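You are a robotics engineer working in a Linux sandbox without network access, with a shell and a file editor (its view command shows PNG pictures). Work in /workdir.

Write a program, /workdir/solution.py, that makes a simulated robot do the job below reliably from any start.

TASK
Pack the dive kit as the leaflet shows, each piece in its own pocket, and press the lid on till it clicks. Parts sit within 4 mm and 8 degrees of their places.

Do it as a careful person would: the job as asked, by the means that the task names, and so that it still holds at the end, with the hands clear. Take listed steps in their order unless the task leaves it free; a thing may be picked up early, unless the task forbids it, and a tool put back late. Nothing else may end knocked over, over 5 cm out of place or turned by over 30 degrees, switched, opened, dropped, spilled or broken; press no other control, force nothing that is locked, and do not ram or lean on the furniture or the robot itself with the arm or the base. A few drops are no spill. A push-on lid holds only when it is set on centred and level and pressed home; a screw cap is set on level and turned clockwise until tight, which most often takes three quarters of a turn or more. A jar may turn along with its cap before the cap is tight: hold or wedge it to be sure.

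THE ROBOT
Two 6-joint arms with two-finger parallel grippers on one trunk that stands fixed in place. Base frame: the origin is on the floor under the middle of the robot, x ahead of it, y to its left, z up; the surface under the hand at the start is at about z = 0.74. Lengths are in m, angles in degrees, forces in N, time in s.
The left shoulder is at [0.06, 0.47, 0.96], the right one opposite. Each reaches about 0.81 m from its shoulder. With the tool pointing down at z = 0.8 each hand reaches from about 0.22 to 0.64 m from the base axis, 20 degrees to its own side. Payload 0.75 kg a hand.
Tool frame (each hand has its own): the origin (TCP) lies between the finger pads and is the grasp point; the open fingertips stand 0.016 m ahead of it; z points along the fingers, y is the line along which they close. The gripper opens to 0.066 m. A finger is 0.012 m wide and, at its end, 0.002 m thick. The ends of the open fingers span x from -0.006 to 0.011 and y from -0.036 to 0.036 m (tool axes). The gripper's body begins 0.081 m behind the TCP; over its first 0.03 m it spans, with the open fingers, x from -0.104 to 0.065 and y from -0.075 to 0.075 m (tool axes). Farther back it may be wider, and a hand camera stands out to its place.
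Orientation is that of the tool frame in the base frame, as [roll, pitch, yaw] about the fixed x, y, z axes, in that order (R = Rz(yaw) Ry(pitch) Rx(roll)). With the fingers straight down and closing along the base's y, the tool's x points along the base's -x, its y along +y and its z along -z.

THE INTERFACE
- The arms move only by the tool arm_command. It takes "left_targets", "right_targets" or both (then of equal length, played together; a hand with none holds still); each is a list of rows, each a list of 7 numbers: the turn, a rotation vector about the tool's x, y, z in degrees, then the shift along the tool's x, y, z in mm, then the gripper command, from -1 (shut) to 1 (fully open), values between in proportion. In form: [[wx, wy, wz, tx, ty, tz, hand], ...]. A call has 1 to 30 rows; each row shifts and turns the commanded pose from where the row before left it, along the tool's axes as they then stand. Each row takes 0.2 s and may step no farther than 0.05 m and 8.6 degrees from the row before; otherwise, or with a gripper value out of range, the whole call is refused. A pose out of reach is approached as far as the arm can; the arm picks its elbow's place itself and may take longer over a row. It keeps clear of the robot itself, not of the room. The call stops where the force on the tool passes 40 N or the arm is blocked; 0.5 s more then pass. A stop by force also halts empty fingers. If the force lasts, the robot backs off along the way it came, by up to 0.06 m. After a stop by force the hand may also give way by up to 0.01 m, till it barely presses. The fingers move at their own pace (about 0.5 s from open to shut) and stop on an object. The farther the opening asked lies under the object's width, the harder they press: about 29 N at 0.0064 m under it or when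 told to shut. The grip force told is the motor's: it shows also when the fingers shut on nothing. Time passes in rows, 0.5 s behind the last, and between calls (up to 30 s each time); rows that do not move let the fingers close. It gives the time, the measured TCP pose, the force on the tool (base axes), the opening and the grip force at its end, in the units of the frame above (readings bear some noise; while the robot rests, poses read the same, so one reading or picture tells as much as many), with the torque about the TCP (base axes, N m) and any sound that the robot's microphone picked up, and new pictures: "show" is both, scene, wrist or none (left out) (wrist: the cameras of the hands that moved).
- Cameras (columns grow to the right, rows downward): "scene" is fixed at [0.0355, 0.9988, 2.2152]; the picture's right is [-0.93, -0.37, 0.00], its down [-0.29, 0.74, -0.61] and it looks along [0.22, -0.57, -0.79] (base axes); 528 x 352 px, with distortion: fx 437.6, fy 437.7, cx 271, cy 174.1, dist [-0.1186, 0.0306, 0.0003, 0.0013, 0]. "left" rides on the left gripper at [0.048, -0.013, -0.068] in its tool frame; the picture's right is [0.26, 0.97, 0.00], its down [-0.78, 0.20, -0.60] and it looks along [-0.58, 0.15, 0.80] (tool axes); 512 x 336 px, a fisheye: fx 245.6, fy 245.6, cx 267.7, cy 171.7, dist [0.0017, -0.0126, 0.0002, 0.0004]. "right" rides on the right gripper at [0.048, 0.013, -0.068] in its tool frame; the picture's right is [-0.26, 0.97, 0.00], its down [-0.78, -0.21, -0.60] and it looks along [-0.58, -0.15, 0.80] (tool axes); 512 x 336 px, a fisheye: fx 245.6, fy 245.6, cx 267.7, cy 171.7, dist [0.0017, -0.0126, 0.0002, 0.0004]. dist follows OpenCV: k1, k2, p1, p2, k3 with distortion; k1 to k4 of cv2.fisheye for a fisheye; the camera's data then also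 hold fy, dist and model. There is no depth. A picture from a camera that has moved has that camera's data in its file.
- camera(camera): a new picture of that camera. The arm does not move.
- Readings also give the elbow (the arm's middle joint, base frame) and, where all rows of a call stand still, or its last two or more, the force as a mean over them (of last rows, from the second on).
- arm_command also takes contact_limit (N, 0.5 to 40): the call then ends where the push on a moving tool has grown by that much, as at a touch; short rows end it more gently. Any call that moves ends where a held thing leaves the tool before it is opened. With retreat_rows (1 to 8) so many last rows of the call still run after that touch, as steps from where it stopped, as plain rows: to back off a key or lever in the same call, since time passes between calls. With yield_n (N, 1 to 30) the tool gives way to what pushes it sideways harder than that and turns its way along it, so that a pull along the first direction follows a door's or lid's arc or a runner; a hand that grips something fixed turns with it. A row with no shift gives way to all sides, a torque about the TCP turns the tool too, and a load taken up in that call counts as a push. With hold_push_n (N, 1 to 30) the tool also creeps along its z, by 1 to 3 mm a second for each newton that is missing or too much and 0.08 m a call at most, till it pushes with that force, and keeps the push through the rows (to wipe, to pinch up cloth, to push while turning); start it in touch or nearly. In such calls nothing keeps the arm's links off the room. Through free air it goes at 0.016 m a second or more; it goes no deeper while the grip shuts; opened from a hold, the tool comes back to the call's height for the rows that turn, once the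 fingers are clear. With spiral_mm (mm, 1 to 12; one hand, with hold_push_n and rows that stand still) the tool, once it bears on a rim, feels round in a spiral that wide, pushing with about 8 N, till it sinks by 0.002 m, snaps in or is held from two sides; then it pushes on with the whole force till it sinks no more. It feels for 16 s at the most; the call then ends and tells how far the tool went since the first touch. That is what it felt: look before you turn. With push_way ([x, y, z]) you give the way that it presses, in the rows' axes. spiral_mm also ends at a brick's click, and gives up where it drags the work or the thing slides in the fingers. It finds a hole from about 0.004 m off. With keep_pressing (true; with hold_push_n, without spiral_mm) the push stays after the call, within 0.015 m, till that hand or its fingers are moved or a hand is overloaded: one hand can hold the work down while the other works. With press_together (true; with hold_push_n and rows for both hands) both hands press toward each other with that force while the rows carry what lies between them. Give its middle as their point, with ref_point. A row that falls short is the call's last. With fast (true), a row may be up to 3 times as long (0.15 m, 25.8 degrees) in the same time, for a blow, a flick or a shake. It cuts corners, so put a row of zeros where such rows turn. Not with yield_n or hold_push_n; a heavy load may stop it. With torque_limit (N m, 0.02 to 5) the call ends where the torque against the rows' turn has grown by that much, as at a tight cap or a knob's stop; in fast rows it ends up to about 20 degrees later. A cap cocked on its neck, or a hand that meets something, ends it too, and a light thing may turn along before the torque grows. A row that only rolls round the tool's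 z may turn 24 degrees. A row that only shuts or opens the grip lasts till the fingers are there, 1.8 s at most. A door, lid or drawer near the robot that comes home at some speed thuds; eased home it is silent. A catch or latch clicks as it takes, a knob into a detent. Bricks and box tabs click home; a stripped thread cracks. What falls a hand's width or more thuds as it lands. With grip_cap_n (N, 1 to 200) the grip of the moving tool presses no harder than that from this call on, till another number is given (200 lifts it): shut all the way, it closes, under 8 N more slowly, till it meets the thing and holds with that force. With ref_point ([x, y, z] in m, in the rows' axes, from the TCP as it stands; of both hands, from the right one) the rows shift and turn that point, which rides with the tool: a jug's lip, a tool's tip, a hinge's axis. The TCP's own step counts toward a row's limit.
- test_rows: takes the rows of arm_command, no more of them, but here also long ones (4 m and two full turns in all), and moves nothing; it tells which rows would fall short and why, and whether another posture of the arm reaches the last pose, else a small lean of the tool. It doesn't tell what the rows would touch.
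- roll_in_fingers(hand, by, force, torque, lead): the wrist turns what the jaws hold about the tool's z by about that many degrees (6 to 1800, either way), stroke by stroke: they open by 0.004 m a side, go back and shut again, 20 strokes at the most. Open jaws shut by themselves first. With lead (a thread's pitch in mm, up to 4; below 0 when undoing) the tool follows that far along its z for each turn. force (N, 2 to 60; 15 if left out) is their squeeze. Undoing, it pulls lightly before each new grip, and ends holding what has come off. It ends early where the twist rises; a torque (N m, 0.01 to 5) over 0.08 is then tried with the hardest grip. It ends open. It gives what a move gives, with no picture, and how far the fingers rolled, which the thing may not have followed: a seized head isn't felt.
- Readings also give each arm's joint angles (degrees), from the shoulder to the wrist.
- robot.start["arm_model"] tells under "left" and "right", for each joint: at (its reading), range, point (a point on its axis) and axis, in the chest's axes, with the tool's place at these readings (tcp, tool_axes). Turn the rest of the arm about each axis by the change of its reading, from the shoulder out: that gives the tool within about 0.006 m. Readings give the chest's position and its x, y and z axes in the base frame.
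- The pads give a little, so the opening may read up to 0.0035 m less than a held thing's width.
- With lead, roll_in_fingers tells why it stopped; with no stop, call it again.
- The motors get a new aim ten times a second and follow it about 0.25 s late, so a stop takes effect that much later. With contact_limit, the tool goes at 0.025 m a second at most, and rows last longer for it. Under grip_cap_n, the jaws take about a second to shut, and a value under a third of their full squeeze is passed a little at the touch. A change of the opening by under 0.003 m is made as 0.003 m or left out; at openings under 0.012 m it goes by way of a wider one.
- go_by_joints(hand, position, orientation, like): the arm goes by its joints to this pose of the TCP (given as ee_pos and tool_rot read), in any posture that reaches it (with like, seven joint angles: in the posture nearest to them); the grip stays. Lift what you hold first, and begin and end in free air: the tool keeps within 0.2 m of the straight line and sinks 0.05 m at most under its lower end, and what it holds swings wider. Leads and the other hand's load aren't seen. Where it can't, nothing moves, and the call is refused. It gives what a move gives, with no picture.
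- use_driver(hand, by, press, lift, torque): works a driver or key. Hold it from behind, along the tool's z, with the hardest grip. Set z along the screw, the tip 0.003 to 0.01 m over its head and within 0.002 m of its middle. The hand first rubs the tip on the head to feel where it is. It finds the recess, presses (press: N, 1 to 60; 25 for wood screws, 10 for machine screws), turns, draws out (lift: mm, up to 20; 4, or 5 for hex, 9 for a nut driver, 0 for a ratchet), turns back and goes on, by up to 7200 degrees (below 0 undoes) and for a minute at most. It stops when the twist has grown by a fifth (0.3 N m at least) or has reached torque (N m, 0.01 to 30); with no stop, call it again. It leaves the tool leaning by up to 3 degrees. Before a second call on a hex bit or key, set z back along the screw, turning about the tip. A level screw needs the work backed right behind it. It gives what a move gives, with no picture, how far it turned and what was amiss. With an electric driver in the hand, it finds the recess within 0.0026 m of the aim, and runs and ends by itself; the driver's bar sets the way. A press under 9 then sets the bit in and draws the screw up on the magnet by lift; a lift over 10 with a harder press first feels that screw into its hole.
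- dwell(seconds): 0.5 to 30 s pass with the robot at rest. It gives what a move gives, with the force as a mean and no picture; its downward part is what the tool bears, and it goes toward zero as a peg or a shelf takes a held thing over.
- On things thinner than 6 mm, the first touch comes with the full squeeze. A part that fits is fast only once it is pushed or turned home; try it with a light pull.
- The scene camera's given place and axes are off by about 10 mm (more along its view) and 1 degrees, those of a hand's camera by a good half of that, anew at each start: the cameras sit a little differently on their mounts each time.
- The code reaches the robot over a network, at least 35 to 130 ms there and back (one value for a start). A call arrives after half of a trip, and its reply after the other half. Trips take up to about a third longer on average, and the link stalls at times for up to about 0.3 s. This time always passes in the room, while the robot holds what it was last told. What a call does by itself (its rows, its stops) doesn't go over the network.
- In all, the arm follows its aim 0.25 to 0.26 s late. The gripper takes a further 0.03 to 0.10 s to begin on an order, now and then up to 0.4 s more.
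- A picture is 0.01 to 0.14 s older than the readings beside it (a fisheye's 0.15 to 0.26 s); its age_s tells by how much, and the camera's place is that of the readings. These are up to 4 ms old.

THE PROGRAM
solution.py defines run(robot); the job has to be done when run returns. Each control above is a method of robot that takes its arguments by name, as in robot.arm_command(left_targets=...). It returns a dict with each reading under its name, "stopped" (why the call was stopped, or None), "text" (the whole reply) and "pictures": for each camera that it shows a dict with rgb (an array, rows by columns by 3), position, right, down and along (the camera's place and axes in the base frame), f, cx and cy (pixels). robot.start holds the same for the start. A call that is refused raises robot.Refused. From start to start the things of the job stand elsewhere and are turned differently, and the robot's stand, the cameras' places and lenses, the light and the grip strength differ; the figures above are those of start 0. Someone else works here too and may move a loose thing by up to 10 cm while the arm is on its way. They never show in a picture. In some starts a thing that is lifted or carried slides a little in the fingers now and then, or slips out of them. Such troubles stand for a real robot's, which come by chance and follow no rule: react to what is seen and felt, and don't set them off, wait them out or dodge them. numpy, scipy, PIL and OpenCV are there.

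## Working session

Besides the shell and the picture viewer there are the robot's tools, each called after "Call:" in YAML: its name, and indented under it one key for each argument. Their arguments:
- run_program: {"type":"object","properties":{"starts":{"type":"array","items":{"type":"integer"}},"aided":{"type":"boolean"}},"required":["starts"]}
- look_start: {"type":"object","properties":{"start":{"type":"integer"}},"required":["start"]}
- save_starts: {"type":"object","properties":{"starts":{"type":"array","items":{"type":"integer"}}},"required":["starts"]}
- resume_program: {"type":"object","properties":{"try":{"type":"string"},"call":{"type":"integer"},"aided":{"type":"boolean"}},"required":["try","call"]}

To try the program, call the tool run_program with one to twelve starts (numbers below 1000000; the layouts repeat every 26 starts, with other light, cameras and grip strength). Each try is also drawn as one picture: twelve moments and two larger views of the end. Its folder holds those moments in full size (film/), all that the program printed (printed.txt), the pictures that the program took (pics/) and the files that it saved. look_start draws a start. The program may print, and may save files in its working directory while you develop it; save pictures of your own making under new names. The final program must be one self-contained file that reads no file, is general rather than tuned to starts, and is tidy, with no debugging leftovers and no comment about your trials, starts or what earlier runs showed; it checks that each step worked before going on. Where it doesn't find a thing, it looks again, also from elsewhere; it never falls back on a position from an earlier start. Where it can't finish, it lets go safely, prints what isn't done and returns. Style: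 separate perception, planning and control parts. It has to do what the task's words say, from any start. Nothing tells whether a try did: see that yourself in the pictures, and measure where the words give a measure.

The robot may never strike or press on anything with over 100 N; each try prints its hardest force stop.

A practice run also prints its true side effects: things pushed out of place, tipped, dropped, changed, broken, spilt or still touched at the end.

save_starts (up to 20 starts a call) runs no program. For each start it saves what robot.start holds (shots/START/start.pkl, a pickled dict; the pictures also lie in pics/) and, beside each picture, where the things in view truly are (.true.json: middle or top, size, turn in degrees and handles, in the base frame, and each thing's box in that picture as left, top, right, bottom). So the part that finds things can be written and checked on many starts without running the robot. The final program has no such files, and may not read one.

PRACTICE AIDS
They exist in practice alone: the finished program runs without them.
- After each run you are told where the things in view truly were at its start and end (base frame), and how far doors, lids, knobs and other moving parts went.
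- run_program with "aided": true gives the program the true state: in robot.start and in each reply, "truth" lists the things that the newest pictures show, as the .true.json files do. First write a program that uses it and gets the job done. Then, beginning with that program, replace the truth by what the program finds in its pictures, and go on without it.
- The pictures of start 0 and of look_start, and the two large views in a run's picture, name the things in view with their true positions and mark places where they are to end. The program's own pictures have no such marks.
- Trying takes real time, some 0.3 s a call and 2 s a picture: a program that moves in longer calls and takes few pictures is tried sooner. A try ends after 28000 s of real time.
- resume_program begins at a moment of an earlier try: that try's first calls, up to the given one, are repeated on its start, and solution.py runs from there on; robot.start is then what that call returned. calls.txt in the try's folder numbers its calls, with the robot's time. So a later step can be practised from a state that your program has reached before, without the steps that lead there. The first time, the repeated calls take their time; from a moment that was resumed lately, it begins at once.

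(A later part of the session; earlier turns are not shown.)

```bash
cd /workdir; wc -l src/*.py; cat dev/build.sh; cat src/00_head.py src/36_parts.py
```

```text
    16 src/00_head.py
   174 src/10_geometry.py
   212 src/20_shapes.py
    57 src/22_gripper.py
   241 src/24_things.py
   286 src/30_vision.py
    94 src/34_calibration.py
   421 src/36_parts.py
   122 src/40_motion.py
   288 src/44_grasping.py
   193 src/60_arm.py
   299 src/64_worker.py
   204 src/70_job.py
  2607 total
#!/bin/bash
# build.sh [extra files]: src + extras -> solution.py
cd /workdir; cat src/*.py "$@" > solution.py; python -m py_compile solution.py
"""Pack the dive kit as the leaflet shows and press the lid on.

Lengths are in mm and angles in degrees; a pose is a 4 x 4 matrix. The file has
five parts: geometry, models of the things, perception, planning and control,
followed by the job itself.
"""
import copy
import itertools
from dataclasses import dataclass, replace
from functools import cached_property

import cv2
import numpy as np
from scipy.optimize import least_squares
from scipy.spatial import ConvexHull
from scipy.spatial.transform import Rotation


# ======================================================================
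# Perception: the parts on the table
# ======================================================================

SURE, FOUND, GONE = 0.76, 0.58, 0.3     # fit qualities at which a part is there, likely there, or not
LEVEL = spread(8, 8, 0.5, 0.3, 0.3, 10)
RESTING = spread(6, 6, 3, 6, 6, 10)
ANY_WAY_UP = pose(turn=Rotation.random(500, random_state=0).as_rotvec(degrees=True))


def needed(kind):
    return 1 if kind is LID else len(POCKETS[kind.name])


def telltale(view, pixels, tone, levels):
    """How much the pixels look like a part of a tone, and unlike the tops at these levels.

    Pale parts have dark patches too. The foam is dark, and only the shaded sides of a dark part
    are darker still; the rack and the screw block are white.
    """
    colour = view.sample(pixels)
    if tone in HUES:
        return tone_match(colour, tone)
    dark = tone_match(colour, DARK) * (levels <= BOARD_TOP if tone != DARK else levels < FOAM_TOP)
    brighter = colour.min(-1) - view.sample(pixels, view.background)[..., 0]
    if tone == DARK:
        return np.where(levels == FOAM_TOP, 0.7 * ramp(brighter, -0.05, -0.12) * tone_match(colour, DARK), dark)
    pale = tone_match(colour, WHITE) * ((levels <= BOARD_TOP) | (levels >= FOAM_TOP))
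    return np.maximum(ramp(brighter, 0.1, 0.25) * pale, dark)


def contacts_seen(kind, placed, views, others):
    """Whether the views show gold contacts where a pose puts them: from -1, plainly not, to 1."""
    along = kind.contacts * np.append((-1.1, 1.1), np.linspace(-0.5, 0.5, 11))
    points = carry(placed, [(x, 0, kind.shape.low[2]) for x in along])
    votes = voters = 0.0
    for view in views if kind.contacts else ():
        pixels = view.pixels(points)
        shown = view.usable(pixels) & ~hidden(view, points, others)
        if shown[:2].any() and shown[2:].mean() > 0.6:
            red, _, blue = view.sample(pixels).T
            warmth = (red - blue) / (red + blue + 0.05)
            excess = warmth[2:][shown[2:]].mean() - warmth[:2][shown[:2]].mean()
            facing = ramp(dot(unit(points.mean(0) - view.camera[:3, 3]), placed[:3, 2]), 0.15, 0.45)
            votes += facing * (2 * ramp(excess, 0.02, 0.09) - 1)
            voters += facing
    return votes / (voters + 0.3)


class Bench:
    """What is known about the things on the table."""

    def __init__(self, case):
        self.frame = self.case = case       # the case has a little play in its fixture
        self.leaflet = (LEAFLET_ROOM, case)
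        self.parts = []
        self.lost = []                      # where parts were before they went missing
        self.blocked = []                   # places where a part could not be put down

    def screens(self, but=None):
        """All that stands on the table, as pairs of a body and its pose."""
        return ([(body, self.frame) for body in (CRADLE, RACK, SCREW_BLOCK)]
                + [(CASE, self.case), self.leaflet]
                + [(part.kind.shape, part.pose) for part in self.parts if part is not but])

    def obstacles(self, but=None):
        return ([(body, self.frame) for body in (TABLE, BOARD, SIDE_WALL)] + [(TRUNK, np.eye(4))]
                + self.screens(but))

    def level(self, points):
        """Height of the top, or the floor of the pocket or slot, that lies under each point."""
        local = carry(inverse(self.frame), points)[..., :2]
        height = np.zeros(local.shape[:-1])
        pockets = itertools.chain(*POCKETS.values())
        for body, hollows in ((TABLE, ()), (BOARD, ()), (SCREW_BLOCK, ()), (RACK, SLOTS), (CASE, pockets)):
            over = ((local > body.low[:2]) & (local < body.high[:2])).all(-1)
            height[over] = body.high[2]
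            for hollow in hollows if over.any() else ():
                height[hollow.holds(local)] -= hollow.depth
        return FOAM_TOP + height

    def hover(self, shape, placed):
        """How far a shape is above the tops under it, at a pose or a stack of poses."""
        centres, radii = shape.balls
        points = carry(placed, centres)
        return (points[..., 2] - radii - self.level(points)).min(-1)

    def of_kind(self, kind):
        return [part for part in self.parts if part.kind is kind]

    def missing(self):
        """The kinds that are not all accounted for, those that are easiest to tell first."""
        kinds = [kind for kind in (LID, *KIT) if len(self.of_kind(kind)) < needed(kind)]
        return sorted(kinds, key=lambda kind: (kind.tone not in HUES, -kind.shape.size.prod()))

    def best_views(self, views, point, but=None, count=3):
        """The nearest of the views that show a place."""
        around = point + level_shifts(15, 15)
        screens = self.screens(but)
        worth = [(view.usable(view.pixels(around)) & ~hidden(view, around, screens)).mean() ** 2
                 / norm(view.camera[:3, 3] - point) for view in views]
        return [views[index] for index in np.argsort(worth)[::-1][:count] if worth[index] > 0.2 * max(worth)]

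    def find_leaflet(self, views):
        candidates = self.frame @ pose((50, 210, TABLE_TOP - FOAM_TOP)) @ about(Z_AXIS, np.arange(-24, 25, 4))
        others = [(CASE, self.case)]
        fit = max((fit_shape(LEAFLET, guess, views, (12, 8, 5, 3, 2), LEVEL, others)
                   for _, guess in best_guesses(LEAFLET, candidates, level_shifts(110, 7), views[::2], 7, 2, others)),
                  key=lambda fit: fit.quality)
        if fit.quality > FOUND:
            self.leaflet = (LEAFLET, fit.pose)
        return fit.quality > FOUND

    def ground(self, cell, height):
        """A grid of points at a height over the tops, and which of them are clear of all known things."""
        xs, ys = (np.arange(low, high, cell) for low, high in TABLE_SPAN.T)
        points = carry(self.frame, at_height(np.dstack(np.meshgrid(xs, ys)).reshape(-1, 2), -1.0))
        over_case = CASE.distance(carry(inverse(self.case), points)) < 0
        points[:, 2] = np.where(over_case, FOAM_TOP, self.level(points)) + height
        free = np.all([body.distance(carry(inverse(placed), points)) > 3 for body, placed in self.screens()], 0)
        return points, free, (len(ys), len(xs))

    def open_ground(self, cell, height):
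        points, free, _ = self.ground(cell, height)
        return points[free & (points[:, 2] <= BOARD_TOP + height)]

    def likely_spots(self, kind, views, height, count=8, cell=4.0):
        """Places at a height where the views agree on something of the kind's tone that is not yet known."""
        points, free, size = self.ground(cell, height)
        screens = self.screens()
        votes, voters = np.zeros((2, len(points)))
        for view in views:
            eye = view.camera[:3, 3]
            near = np.flatnonzero(free & (norm(points - eye) < 550))
            if not len(near):
                continue
            pixels = view.pixels(points[near])
            weight = view.usable(pixels) * ramp(norm(points[near] - eye), 550, 200)
            vote = weight * telltale(view, pixels, kind.tone, points[near, 2] - height)
            sights = points[near[vote > 0]] - eye
            behind = eye + sights * (1 - (height - 2) / sights[:, 2:])
            weight[vote > 0] *= ~hidden(view, behind, screens, 2.0)
            votes[near] += vote * (weight > 0)
            voters[near] += weight
        share = cv2.GaussianBlur((votes / (voters + 0.2)).reshape(size), (0, 0), (3 + 0.15 * kind.grips[0].width) / cell)
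        peaks = np.flatnonzero((share == cv2.dilate(share, np.ones((9, 9)))) & (share > 0.15))
        return list(points[peaks[np.argsort(-share.flat[peaks])[:count]]])

    def slot_spots(self):
        """Places over the rack's slots in which nothing is known to stand."""
        spots = carry(self.frame, [(slot.x, slot.y, RACK.high[2] + 8) for slot in SLOTS])
        return [spot for spot in spots if all(norm(part.pose[:3, 3] - spot) > 15 for part in self.parts)]

    def resting_poses(self, kind, spot, rests):
        """The rests, turned every way, on each top about a spot."""
        levels = self.level(spot + level_shifts(12, 6))
        low = levels <= BOARD_TOP
        levels[low] = levels[low].sum() / max(low.sum(), 1)
        poses = []
        for level, rest in itertools.product(np.unique(levels), rests):
            period = 360 / kind.folds if abs(rest[2, 2]) > 0.9 else 360
            turns = about(Z_AXIS, np.arange(0, period, 7.5 if kind.shape.extent > 50 else 15))
            poses += list(pose((*spot[:2], level - kind.shape.bottom(rest))) @ turns @ rest)
        return np.array(poses)

    def tipped_poses(self, shape, placed):
        """A pose tipped every way, as over an edge, and let down till it touches."""
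        tips = [(0, 0, 0, *(tilt * np.array(way)), turn) for tilt in (12, 25)
                for way in circle(2, sides=8) for turn in (-8, 8)]
        poses = nudge(placed, tips)
        poses[:, 2, 3] -= self.hover(shape, poses)
        return poses

    def levelled(self, kind, placed):
        """The nearest pose in which the part lies flat on a top, if there is one."""
        up = kind.nearest_up(placed)
        flat = nudge(placed, (0, 0, 0, *unit(np.cross(up, Z_AXIS)) * angle_between(up, Z_AXIS)))
        drop = self.hover(kind.shape, flat)
        return raised(flat, -drop) if angle_between(up, Z_AXIS) < 14 and abs(drop) < 6 else None

    def fit_resting(self, kind, guess, views, but=None, reaches=(8, 5, 3, 2, 2)):
        """Fit a part freely, then flat on its top, which stands unless it suits the views worse."""
        others = self.screens(but)
        fit = fit_shape(kind.shape, guess, views, reaches, RESTING, others)
        flat = self.levelled(kind, fit.pose)
        if flat is not None:
            level = fit_shape(kind.shape, flat, views, (3, 2, 2), LEVEL, others)
            if level.quality > fit.quality - 0.06:
                return level
        return fit

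    def judged(self, kind, fit, but=None):
        """A fit with less quality if the part would float, topple, stick in something or lie oddly."""
        placed, balls = fit.pose, kind.shape.balls
        others = [(part.kind.shape, part.pose) for part in self.parts if part is not but]
        room = min(clearance(placed[None], balls, others, 5.0)[0], self.hover(kind.shape, placed))
        propped = (np.ptp(self.level(carry(placed, balls[0]))) > 0
                   or clearance(placed[None], balls, self.screens(but), 5.0)[0] < 3)
        askew = 0.0 if propped else ramp(angle_between(kind.nearest_up(placed), Z_AXIS), 5, 10)
        perched = kind.shape.bottom(placed) > BOARD_TOP + 11 and any(
            body.distance(carry(inverse(self.frame), placed[:3, 3] - 25 * Z_AXIS)) < 0
            for body in (RACK, SCREW_BLOCK))
        slotted = (any(slot.holds(carry(inverse(self.frame), placed[:3, 3])) for slot in SLOTS)
                   and abs(placed[2, 1]) < 0.2)
        odd = kind.nearest_up(placed, usual=True)[2] < 0.8
        pocketed = CASE.distance(carry(inverse(self.case), placed[:3, 3])) < 10
        faults = ramp(room, 2, 10) + ramp(room, -2, -8) + askew + ramp(fit.shown, 0.5, 0.2) * (not pocketed)
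        doubt = 0.3 * faults + 0.15 * (perched and not slotted) + 0.08 * odd
        return replace(fit, quality=fit.quality + kind.faint - doubt)

    def best_fit(self, kind, guesses, views, but=None):
        """Of the fits from some guesses, the one that explains most of the views."""
        return strongest(self.judged(kind, self.fit_resting(kind, guess, views, but), but) for guess in guesses)

    def identify(self, kind, spot, views, but=None, thorough=False):
        """The best fit of a kind about a spot; thorough also tries odd ways to lie."""
        views = self.best_views(views, spot, but)
        others, shape = self.screens(but), kind.shape

        def best_of(candidates, reach, count):
            shifts = level_shifts(reach, 3)
            heights = shape.bottom(candidates)[:, None] - self.level(candidates[:, None, :3, 3] + shifts)
            guesses = best_guesses(shape, candidates, shifts, views, 3, count, others, np.abs(heights - 2) < 11)
            return self.best_fit(kind, [guess for score, guess in guesses if score > 0.1], views, but)

        rests = kind.rests if thorough else kind.rests[:kind.usual_rests]
        reach = 45 if shape.extent > 50 else 12 + 0.4 * shape.extent
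        best = best_of(self.resting_poses(kind, spot, rests), reach, 2 + 2 * len(rests))
        if 0.25 < best.quality < 0.8 and kind is not LID:
            best = strongest([best, best_of(self.tipped_poses(shape, best.pose), 9, 4)])
        if thorough and views and best.quality < 0.65 and kind is not LID:
            poses = pose(spot) @ ANY_WAY_UP
            poses[:, 2, 3] -= self.hover(shape, poses)
            best = strongest([best, best_of(poses, 15, 8)])
        return best

    def standing_fits(self, kind, views, but=None):
        """Fits in the pockets of a part with a thin end, which stands only there and hardly shows on the foam."""
        fits = []
        for seat in [seat_in(pocket, kind) for pocket in POCKETS[kind.name]] if kind.lead else ():
            near = self.best_views(views, self.mouth(seat), but)
            if near:
                fit = self.fit_at_seat(but or Part(kind, self.case @ seat), seat, near)
                fits.append(replace(fit, quality=fit.quality + 0.15 * (fit.shown > 0.3)))
        return fits

    def search(self, views, extra_spots=(), thorough=False):
        """Look for all that is missing."""
        for kind in self.missing() if views else ():
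            ranked = itertools.zip_longest(*(self.likely_spots(kind, views, height) for height in kind.probes))
            spots = [spot for spot in itertools.chain(*ranked) if spot is not None][:5 if thorough else 12]
            slots = self.slot_spots() if kind.shape.size[1] < 12 and not thorough else []
            wanted, fits = needed(kind) - len(self.of_kind(kind)), self.distinct(self.standing_fits(kind, views))
            for spot in [*extra_spots, *slots, *spots]:
                if not any(kind.shape.distance(carry(inverse(fit.pose), spot)) < 4 for fit in fits):
                    fits = self.distinct([*fits, self.identify(kind, spot, views, thorough=thorough)])
                if sum(fit.quality > SURE for fit in fits) >= wanted:
                    break
            self.parts += [Part(kind, fit.pose, quality=fit.quality) for fit in fits[:wanted]]

    def distinct(self, fits):
        """The good fits, best first, without those at the place of a better one or of a known part."""
        places, kept = [part.pose[:3, 3] for part in self.parts], []
        for fit in sorted(fits, key=lambda fit: -fit.quality):
            if fit.quality > FOUND and all(norm(place - fit.pose[:3, 3]) > 10 for place in places):
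                places.append(fit.pose[:3, 3])
                kept.append(fit)
        return kept

    def forget(self, part):
        self.parts.remove(part)
        self.lost.append(part.pose[:3, 3])

    def review(self, views, centre, but=None, radius=170.0):
        """Refit the loose parts about a place, and forget those that the views show to be gone."""
        for part in list(self.parts):
            place = part.pose[:3, 3]
            if part.packed or part is but or norm(place - centre) > radius + part.kind.shape.extent:
                continue
            near = [view for view in views if norm(view.camera[:3, 3] - place) < 400]
            near = self.best_views(near, place, part)
            if near:
                fit = self.fit_resting(part.kind, part.pose, near, part, (5, 3, 2, 2))
                if fit.quality < GONE and fit.shown > 0.5:
                    self.forget(part)
                elif len(near) > 1 and self.judged(part.kind, fit, part).quality > max(FOUND, part.quality - 0.1):
                    part.pose = fit.pose

    def remeasure(self, part, views):
        """Fit a part afresh to near views; tells whether it is there."""
        kind, views = part.kind, self.best_views(views, part.pose[:3, 3], part)
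        if not views:
            return False
        fit = self.best_fit(kind, [part.pose], views, part)
        if fit.quality < 0.85:
            other = self.identify(kind, part.pose[:3, 3], views, part, thorough=fit.quality < FOUND)
            fit = other if other.evidence > 1.05 * fit.evidence else fit
        fits = [fit] + [self.best_fit(kind, [fit.pose @ flip], views, part) for flip in kind.flips]
        if CASE.distance(carry(inverse(self.case), part.pose[:3, 3])) < 20:
            fits += [fit for fit in self.standing_fits(kind, views, part) if gap(fit.pose, part.pose)[0] < 20]
        fit = max(fits, key=lambda fit: fit.evidence + 0.2 * fit.support * contacts_seen(
            kind, fit.pose, views, self.screens(part)))
        if fit.quality > FOUND - 0.05:
            part.pose, part.quality = fit.pose, fit.quality
        return fit.quality > FOUND - 0.05

    def confirm(self, part, view):
        """Correct a part's pose a little by one view; tells whether it is still there."""
        fit = fit_shape(part.kind.shape, part.pose, [view], (6, 4, 3, 2, 2),
                        spread(1.5, 1.5, 0.6, 1, 1, 2), self.screens(part))
        there = fit.quality > 0.4 and gap(part.pose, fit.pose)[0] < 5
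        if there:
            part.pose = fit.pose
        return there

    def refit_case(self, views):
        others = [(part.kind.shape, part.pose) for part in self.parts]
        fit = fit_shape(CASE, self.case, views, (4, 3, 2, 2), spread(1, 1, 0.7, 0.2, 0.2, 0.3), others)
        return fit.pose if fit.quality > 0.45 else self.case

    def mouth(self, seat):
        """A point just over the pocket of a seat."""
        return carry(self.case, (*seat[:2, 3], 6.0))

    def fit_at_seat(self, part, seat, views):
        """Fit a part that ought to be at a seat, a pose in the case's frame."""
        case = self.refit_case(views)
        seats = case @ seat @ part.kind.twins
        others = [(body, case if body is CASE else placed) for body, placed in self.screens(part)]
        play = spread(0.4, 0.4, 1, 6, 6, 2) if part.kind.lead else spread(1, 1, 1.5, 2, 2, 2)
        fit = fit_shape(part.kind.shape, seats[gap(seats, part.pose)[1].argmin()], views, (6, 4, 3, 2, 2),
                        play, others)
        return replace(fit, pose=self.case @ inverse(case) @ fit.pose)

    def is_at_seat(self, kind, placed, seat):
        """Whether a pose is down in a pocket; a part on a thin end may still lean there."""
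        seats = self.case @ seat @ kind.twins
        offset, leeway = (placed - seats[0])[:3, 3], 10 if kind.lead else 0
        return (norm(offset[:2]) < 3.2 and offset[2] < 3.0 and gap(seats, placed)[1].min() < 11 + leeway
                and angle_between(placed[:3, 2], Z_AXIS) < 6.5 + leeway)

    def lean(self, part, seat):
        """How far the place where a packed part is gripped lies to the side of where it ought to."""
        middle = part.kind.grips[0].middle
        return (carry(part.pose, middle) - carry(self.case @ seat, middle)) * (1, 1, 0)

    def note_pose(self, part, seat, placed, views):
        """Take over a part's pose at its seat, turned over if contacts show on top."""
        if contacts_seen(part.kind, placed @ UPSIDE_DOWN, views, self.screens(part)) > 0.2:
            placed = placed @ UPSIDE_DOWN
        part.pose, part.packed = placed, self.is_at_seat(part.kind, placed, seat)

    def check_plainly(self, part, seat, views):
        """Note a part as packed if the views plainly show it so."""
        fit = self.fit_at_seat(part, seat, views)
        if fit.quality > 0.72 and fit.shown > 0.15 and self.is_at_seat(part.kind, fit.pose, seat):
            self.note_pose(part, seat, fit.pose, views)

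    def settle_doubt(self, part, seat, views):
        """Weigh a part's seat against other ways to lie there, and note whether it is packed."""
        fit = self.fit_at_seat(part, seat, views)
        other = self.identify(part.kind, fit.pose[:3, 3], views, part, thorough=fit.quality < 0.45)
        if other.quality > max(FOUND, fit.quality + 0.05) and other.evidence > 1.2 * fit.evidence:
            fit = other
        self.note_pose(part, seat, fit.pose, views)
        part.packed &= fit.quality > GONE


def edges_have_left(shape, old, new, before, after):
    """Whether the edges that a move from an old to a new pose would shift are gone from their pixels.

    The poses are in the camera's frame; before and after are views of that camera.
    """
    contour, lens = shape.contour(inverse(old)[:3, 3]), after.lens
    start, end = (lens.pixels(carry(placed, contour.point)) for placed in (old, new))
    across = unit(lens.pixels(carry(old, contour.point + 0.3 * contour.outward)) - start)
    line = start[:, None] + across[:, None] * np.arange(-4, 4.1, 0.5)[:, None]
    then, now = (norm(colour[:, 2:] - colour[:, :-2]) for colour in (before.sample(line), after.sample(line)))
    peak = 3 + then[:, 3:-3].argmax(1)
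    then, now = (np.take_along_axis(values, peak[:, None] + np.arange(-3, 4), 1) for values in (then, now))
    telling = ((np.abs(dot(end - start, across)) > 1.5) & after.usable(line).all(1)
               & (then[:, 3] > np.maximum(0.08, then.max(1) - 1e-6)))
    stayed = now[:, 2:5].max(1) > np.maximum(0.03, now.max(1) - 1e-6)
    return (telling & ~stayed).sum() > 2 + 1.2 * (telling & stayed).sum()


def fit_in_pinch(part, view, tips, skew):
    """The pose of a part that fingers, shutting askew about a point, may have turned towards square."""
    guesses = pose(tips) @ about(Z_AXIS, np.linspace(0, skew, 4)) @ pose(-tips) @ part.pose
    return max((fit_shape(part.kind.shape, guess, [view], prior=spread(3, 3, 1, 2, 2, 5)) for guess in guesses),
               key=lambda fit: fit.quality).pose


def fit_in_hand(shape, view, tool, grasp, earlier):
    """The fit of a held part, and whether it has slid since an earlier view.

    The grasp is the tool's pose in the part's frame at that time.
    """
    believed = tool @ inverse(grasp)
    steady = fit_shape(shape, believed, [view], (5, 4, 3, 2, 2), spread(0.8, 0.5, 0.6, 1, 1.2, 1, axes=tool))
    if steady.quality > 0.85:
        return steady, False
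    swings = tool @ pose(TIP, np.outer(np.arange(-48, 49, 6), Y_AXIS)) @ pose(-TIP) @ inverse(grasp)
    slides = level_shifts(16, 2)[:, (0, 2, 1)] @ tool[:3, :3].T
    guesses = [believed] + [guess for _, guess in best_guesses(shape, swings, slides, [view], 2, 3)]
    prior = spread(5, 0.6, 5, 1.5, 8, 1.5, axes=tool)

    def merit(fit):
        """A fit's quality, less for a long slide, above all an upward one, and nil off the fingers."""
        pinched = carry(inverse(fit.pose) @ tool, TIP - 3 * Z_AXIS)
        slide = carry(tool, TIP - 3 * Z_AXIS) - carry(believed, pinched)
        unlikely = 0.004 * norm(slide) + 0.015 * max(slide[2] - 4, 0) + 0.002 * gap(believed, fit.pose)[1]
        return (fit.quality - unlikely) * (shape.distance(pinched) < 2)

    slid = max((fit_shape(shape, guess, [view], prior=prior) for guess in guesses), key=merit)
    old, new = inverse(view.camera) @ np.array([believed, slid.pose])
    if merit(slid) > max(steady.quality + 0.08, 0.42) and edges_have_left(shape, old, new, earlier, view):
        return slid, True
    return steady, False
```

```bash
cd /workdir; cat src/70_job.py
```

```text
# ======================================================================
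# The job
# ======================================================================

class Job:
    """Packs the parts in the leaflet's order, checks them all, and closes the case."""

    ROUNDS, ATTEMPTS, SURVEYS = 5, 10, 6
    MOST_LEAN = 2.0
    OFFSETS = [(0, 0, 0), (0, 0, 0), (1.5, 0, 0), (-1.5, 0, 0), (0, 1.5, 0), (0, -1.5, 0)]

    def __init__(self, robot):
        self.worker = Worker(robot)
        self.seats = [(kind, seat_in(pocket, kind)) for kind in KIT for pocket in POCKETS[kind.name]]
        self.packed = [None] * len(self.seats)
        self.surveys = 0
        self.closed = False

    @property
    def bench(self):
        return self.worker.bench

    def undone(self):
        return [index for index, part in enumerate(self.packed) if not (part and part.packed)]

    def run(self):
        views = self.worker.get_ready()
        self.bench.find_leaflet(views)
        self.survey(280.0, views)
        for rounds_left in reversed(range(self.ROUNDS)):
            for index in self.undone():
                self.packed[index] = self.fit(*self.seats[index])
            self.check_kit(strict=rounds_left > 1)
            if not self.undone():
                self.closed = self.fit(LID, LID_SEAT) is not None
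                return

    def survey(self, distance, views=()):
        self.surveys += 1
        views = self.worker.survey(distance) + list(views)
        if self.bench.leaflet[0] is not LEAFLET:
            self.bench.find_leaflet(views)
        self.bench.review(views, self.bench.case[:3, 3], radius=np.inf)
        for thorough in (False, True):
            self.bench.search(views, thorough=thorough)
        self.bench.lost = []

    def account(self, views):
        """Find what has gone missing: in the views at hand, about its last place, or anywhere."""
        bench = self.bench
        bench.search(views)
        for place in list(bench.lost):
            if bench.missing():
                views = self.worker.inspect(place, radius=110.0, distance=230.0, count=3)
                bench.review(views, place)
                bench.search(views)
                bench.search(views, [place], thorough=True)
        if bench.missing() and self.surveys < self.SURVEYS:
            self.survey(230.0)
        bench.lost = []

    def locate(self, kind, seat, skips):
        """A loose part of a kind, freshly measured: the nearest to a seat, but for some skips."""
        bench = self.bench
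        for _ in range(4):
            if bench.lost or all(part.packed for part in bench.of_kind(kind)):
                self.account([])
            loose = sorted((part for part in bench.of_kind(kind) if not part.packed),
                           key=lambda part: gap(part.pose, bench.case @ seat)[0])
            if not loose:
                break
            part = loose[skips % len(loose)]
            views = self.worker.inspect(carry(part.pose, kind.grips[0].middle))
            if not bench.remeasure(part, views):
                bench.forget(part)
            bench.review(views, part.pose[:3, 3], part)
            if bench.lost:
                self.account(views)
            if part in bench.parts:
                return part
        raise Setback(f'the {kind.name} cannot be found')

    def transfer(self, part, seat):
        return Transfer(part, *release_poses(part.kind, self.bench.case @ seat), self.worker.arms, self.bench)

    def fit(self, kind, seat):
        """Get a part of a kind into a seat in the case; the part, if that worked."""
        worker, bench = self.worker, self.bench
        shunned, skips = [], 0
        for _ in range(self.ATTEMPTS):
            try:
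                part = worker.hold.part if worker.hold else self.locate(kind, seat, skips)
                if kind is not LID and not worker.hold and bench.is_at_seat(kind, part.pose, seat):
                    part.packed = True
                    return part
                transfer = self.transfer(part, seat)
                if not worker.hold:
                    pickup = transfer.first_grasp(part.pose, shunned)
                    if pickup is None:
                        skips += 1
                        raise Setback(f'no hand can take the {kind.name}')
                    shunned.append(part.pose @ pickup.tool)
                    worker.pick(part, pickup)
                arrived = self.deliver(transfer)
                shunned.clear()
                if arrived and self.finish(part, seat):
                    return part
            except Setback as setback:
                worker.recover(setback)
            if skips > needed(kind):
                break
        self.empty_hands()
        return None

    def deliver(self, transfer, to_goal=True):
        """Bring the held part to its goal or to a place for a new grasp; tells if it is at the goal."""
        worker, offsets = self.worker, list(self.OFFSETS)
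        for _ in range(len(offsets) + 4):
            hold = worker.hold
            target, is_goal = transfer.next_place(hold.arm, hold.grasp, hold.width,
                                                  to_goal and hold.square and bool(offsets))
            if target is None:
                break
            view = worker.bring_over(target)
            if view and not is_goal:
                worker.put_down(target)
                return False
            patient = len(offsets) == len(self.OFFSETS)
            if view and worker.insert(target, view, offsets.pop(0), patient):
                return True
        worker.put_back()
        raise Setback(f'the {transfer.kind.name} has to be taken anew')

    def finish(self, part, seat):
        """Let go of a part that is in its place; tells whether it then sits as it should."""
        worker, arm = self.worker, self.worker.hold.arm
        worker.let_go(rise=part.kind is not LID)
        if part.kind is LID:
            return worker.press_lid(arm, part)
        return self.check_seat(part, seat, [arm.view()])

    def check_seat(self, part, seat, views):
        """Whether a part is packed; where the views leave doubt, it is looked at from elsewhere."""
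        part.packed = False
        if views:
            self.bench.check_plainly(part, seat, views)
        if not part.packed:
            self.bench.settle_doubt(part, seat, self.worker.inspect(self.bench.mouth(seat), count=3))
        return part.packed

    def check_kit(self, strict):
        """Look over the case again, and mark what no longer sits right as loose."""
        bench = self.bench
        views = self.worker.inspect(bench.case[:3, 3], radius=120.0, distance=190.0, count=4)
        bench.case = bench.refit_case(views)
        for part, (_, seat) in zip(self.packed, self.seats):
            if part and part.packed:
                if part.kind.lead and strict:
                    self.take_out_leaning(part, seat)
                else:
                    self.check_seat(part, seat, bench.best_views(views, bench.mouth(seat), part))

    def take_out_leaning(self, part, seat):
        """If a packed part leans on its thin end, lay it on the board to be packed anew."""
        worker, bench = self.worker, self.bench
        if not self.check_seat(part, seat, []) or norm(bench.lean(part, seat)) < self.MOST_LEAN:
            return
        part.pose = pose(0.5 * bench.lean(part, seat)) @ bench.case @ seat
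        transfer = self.transfer(part, seat)
        pickup = transfer.first_grasp(part.pose, to_goal=False)
        try:
            if pickup:
                worker.pick(part, pickup)
                self.deliver(transfer, to_goal=False)
        except Setback as setback:
            part.packed = False
            worker.recover(setback)
            self.empty_hands()

    def empty_hands(self):
        for _ in range(2):
            try:
                if self.worker.hold:
                    self.worker.put_back()
            except Setback as setback:
                self.worker.recover(setback)

    def report(self):
        names = [self.seats[index][0].name for index in self.undone()]
        if names:
            print('Not packed:', ', '.join(names))
        print('The kit is packed and the lid has clicked home.' if self.closed else 'The lid is not on.')


def run(robot):
    job = Job(robot)
    for step in (job.run, job.empty_hands, job.worker.park):
        try:
            step()
        except Setback as setback:
            job.worker.recover(setback)
    job.report()
```

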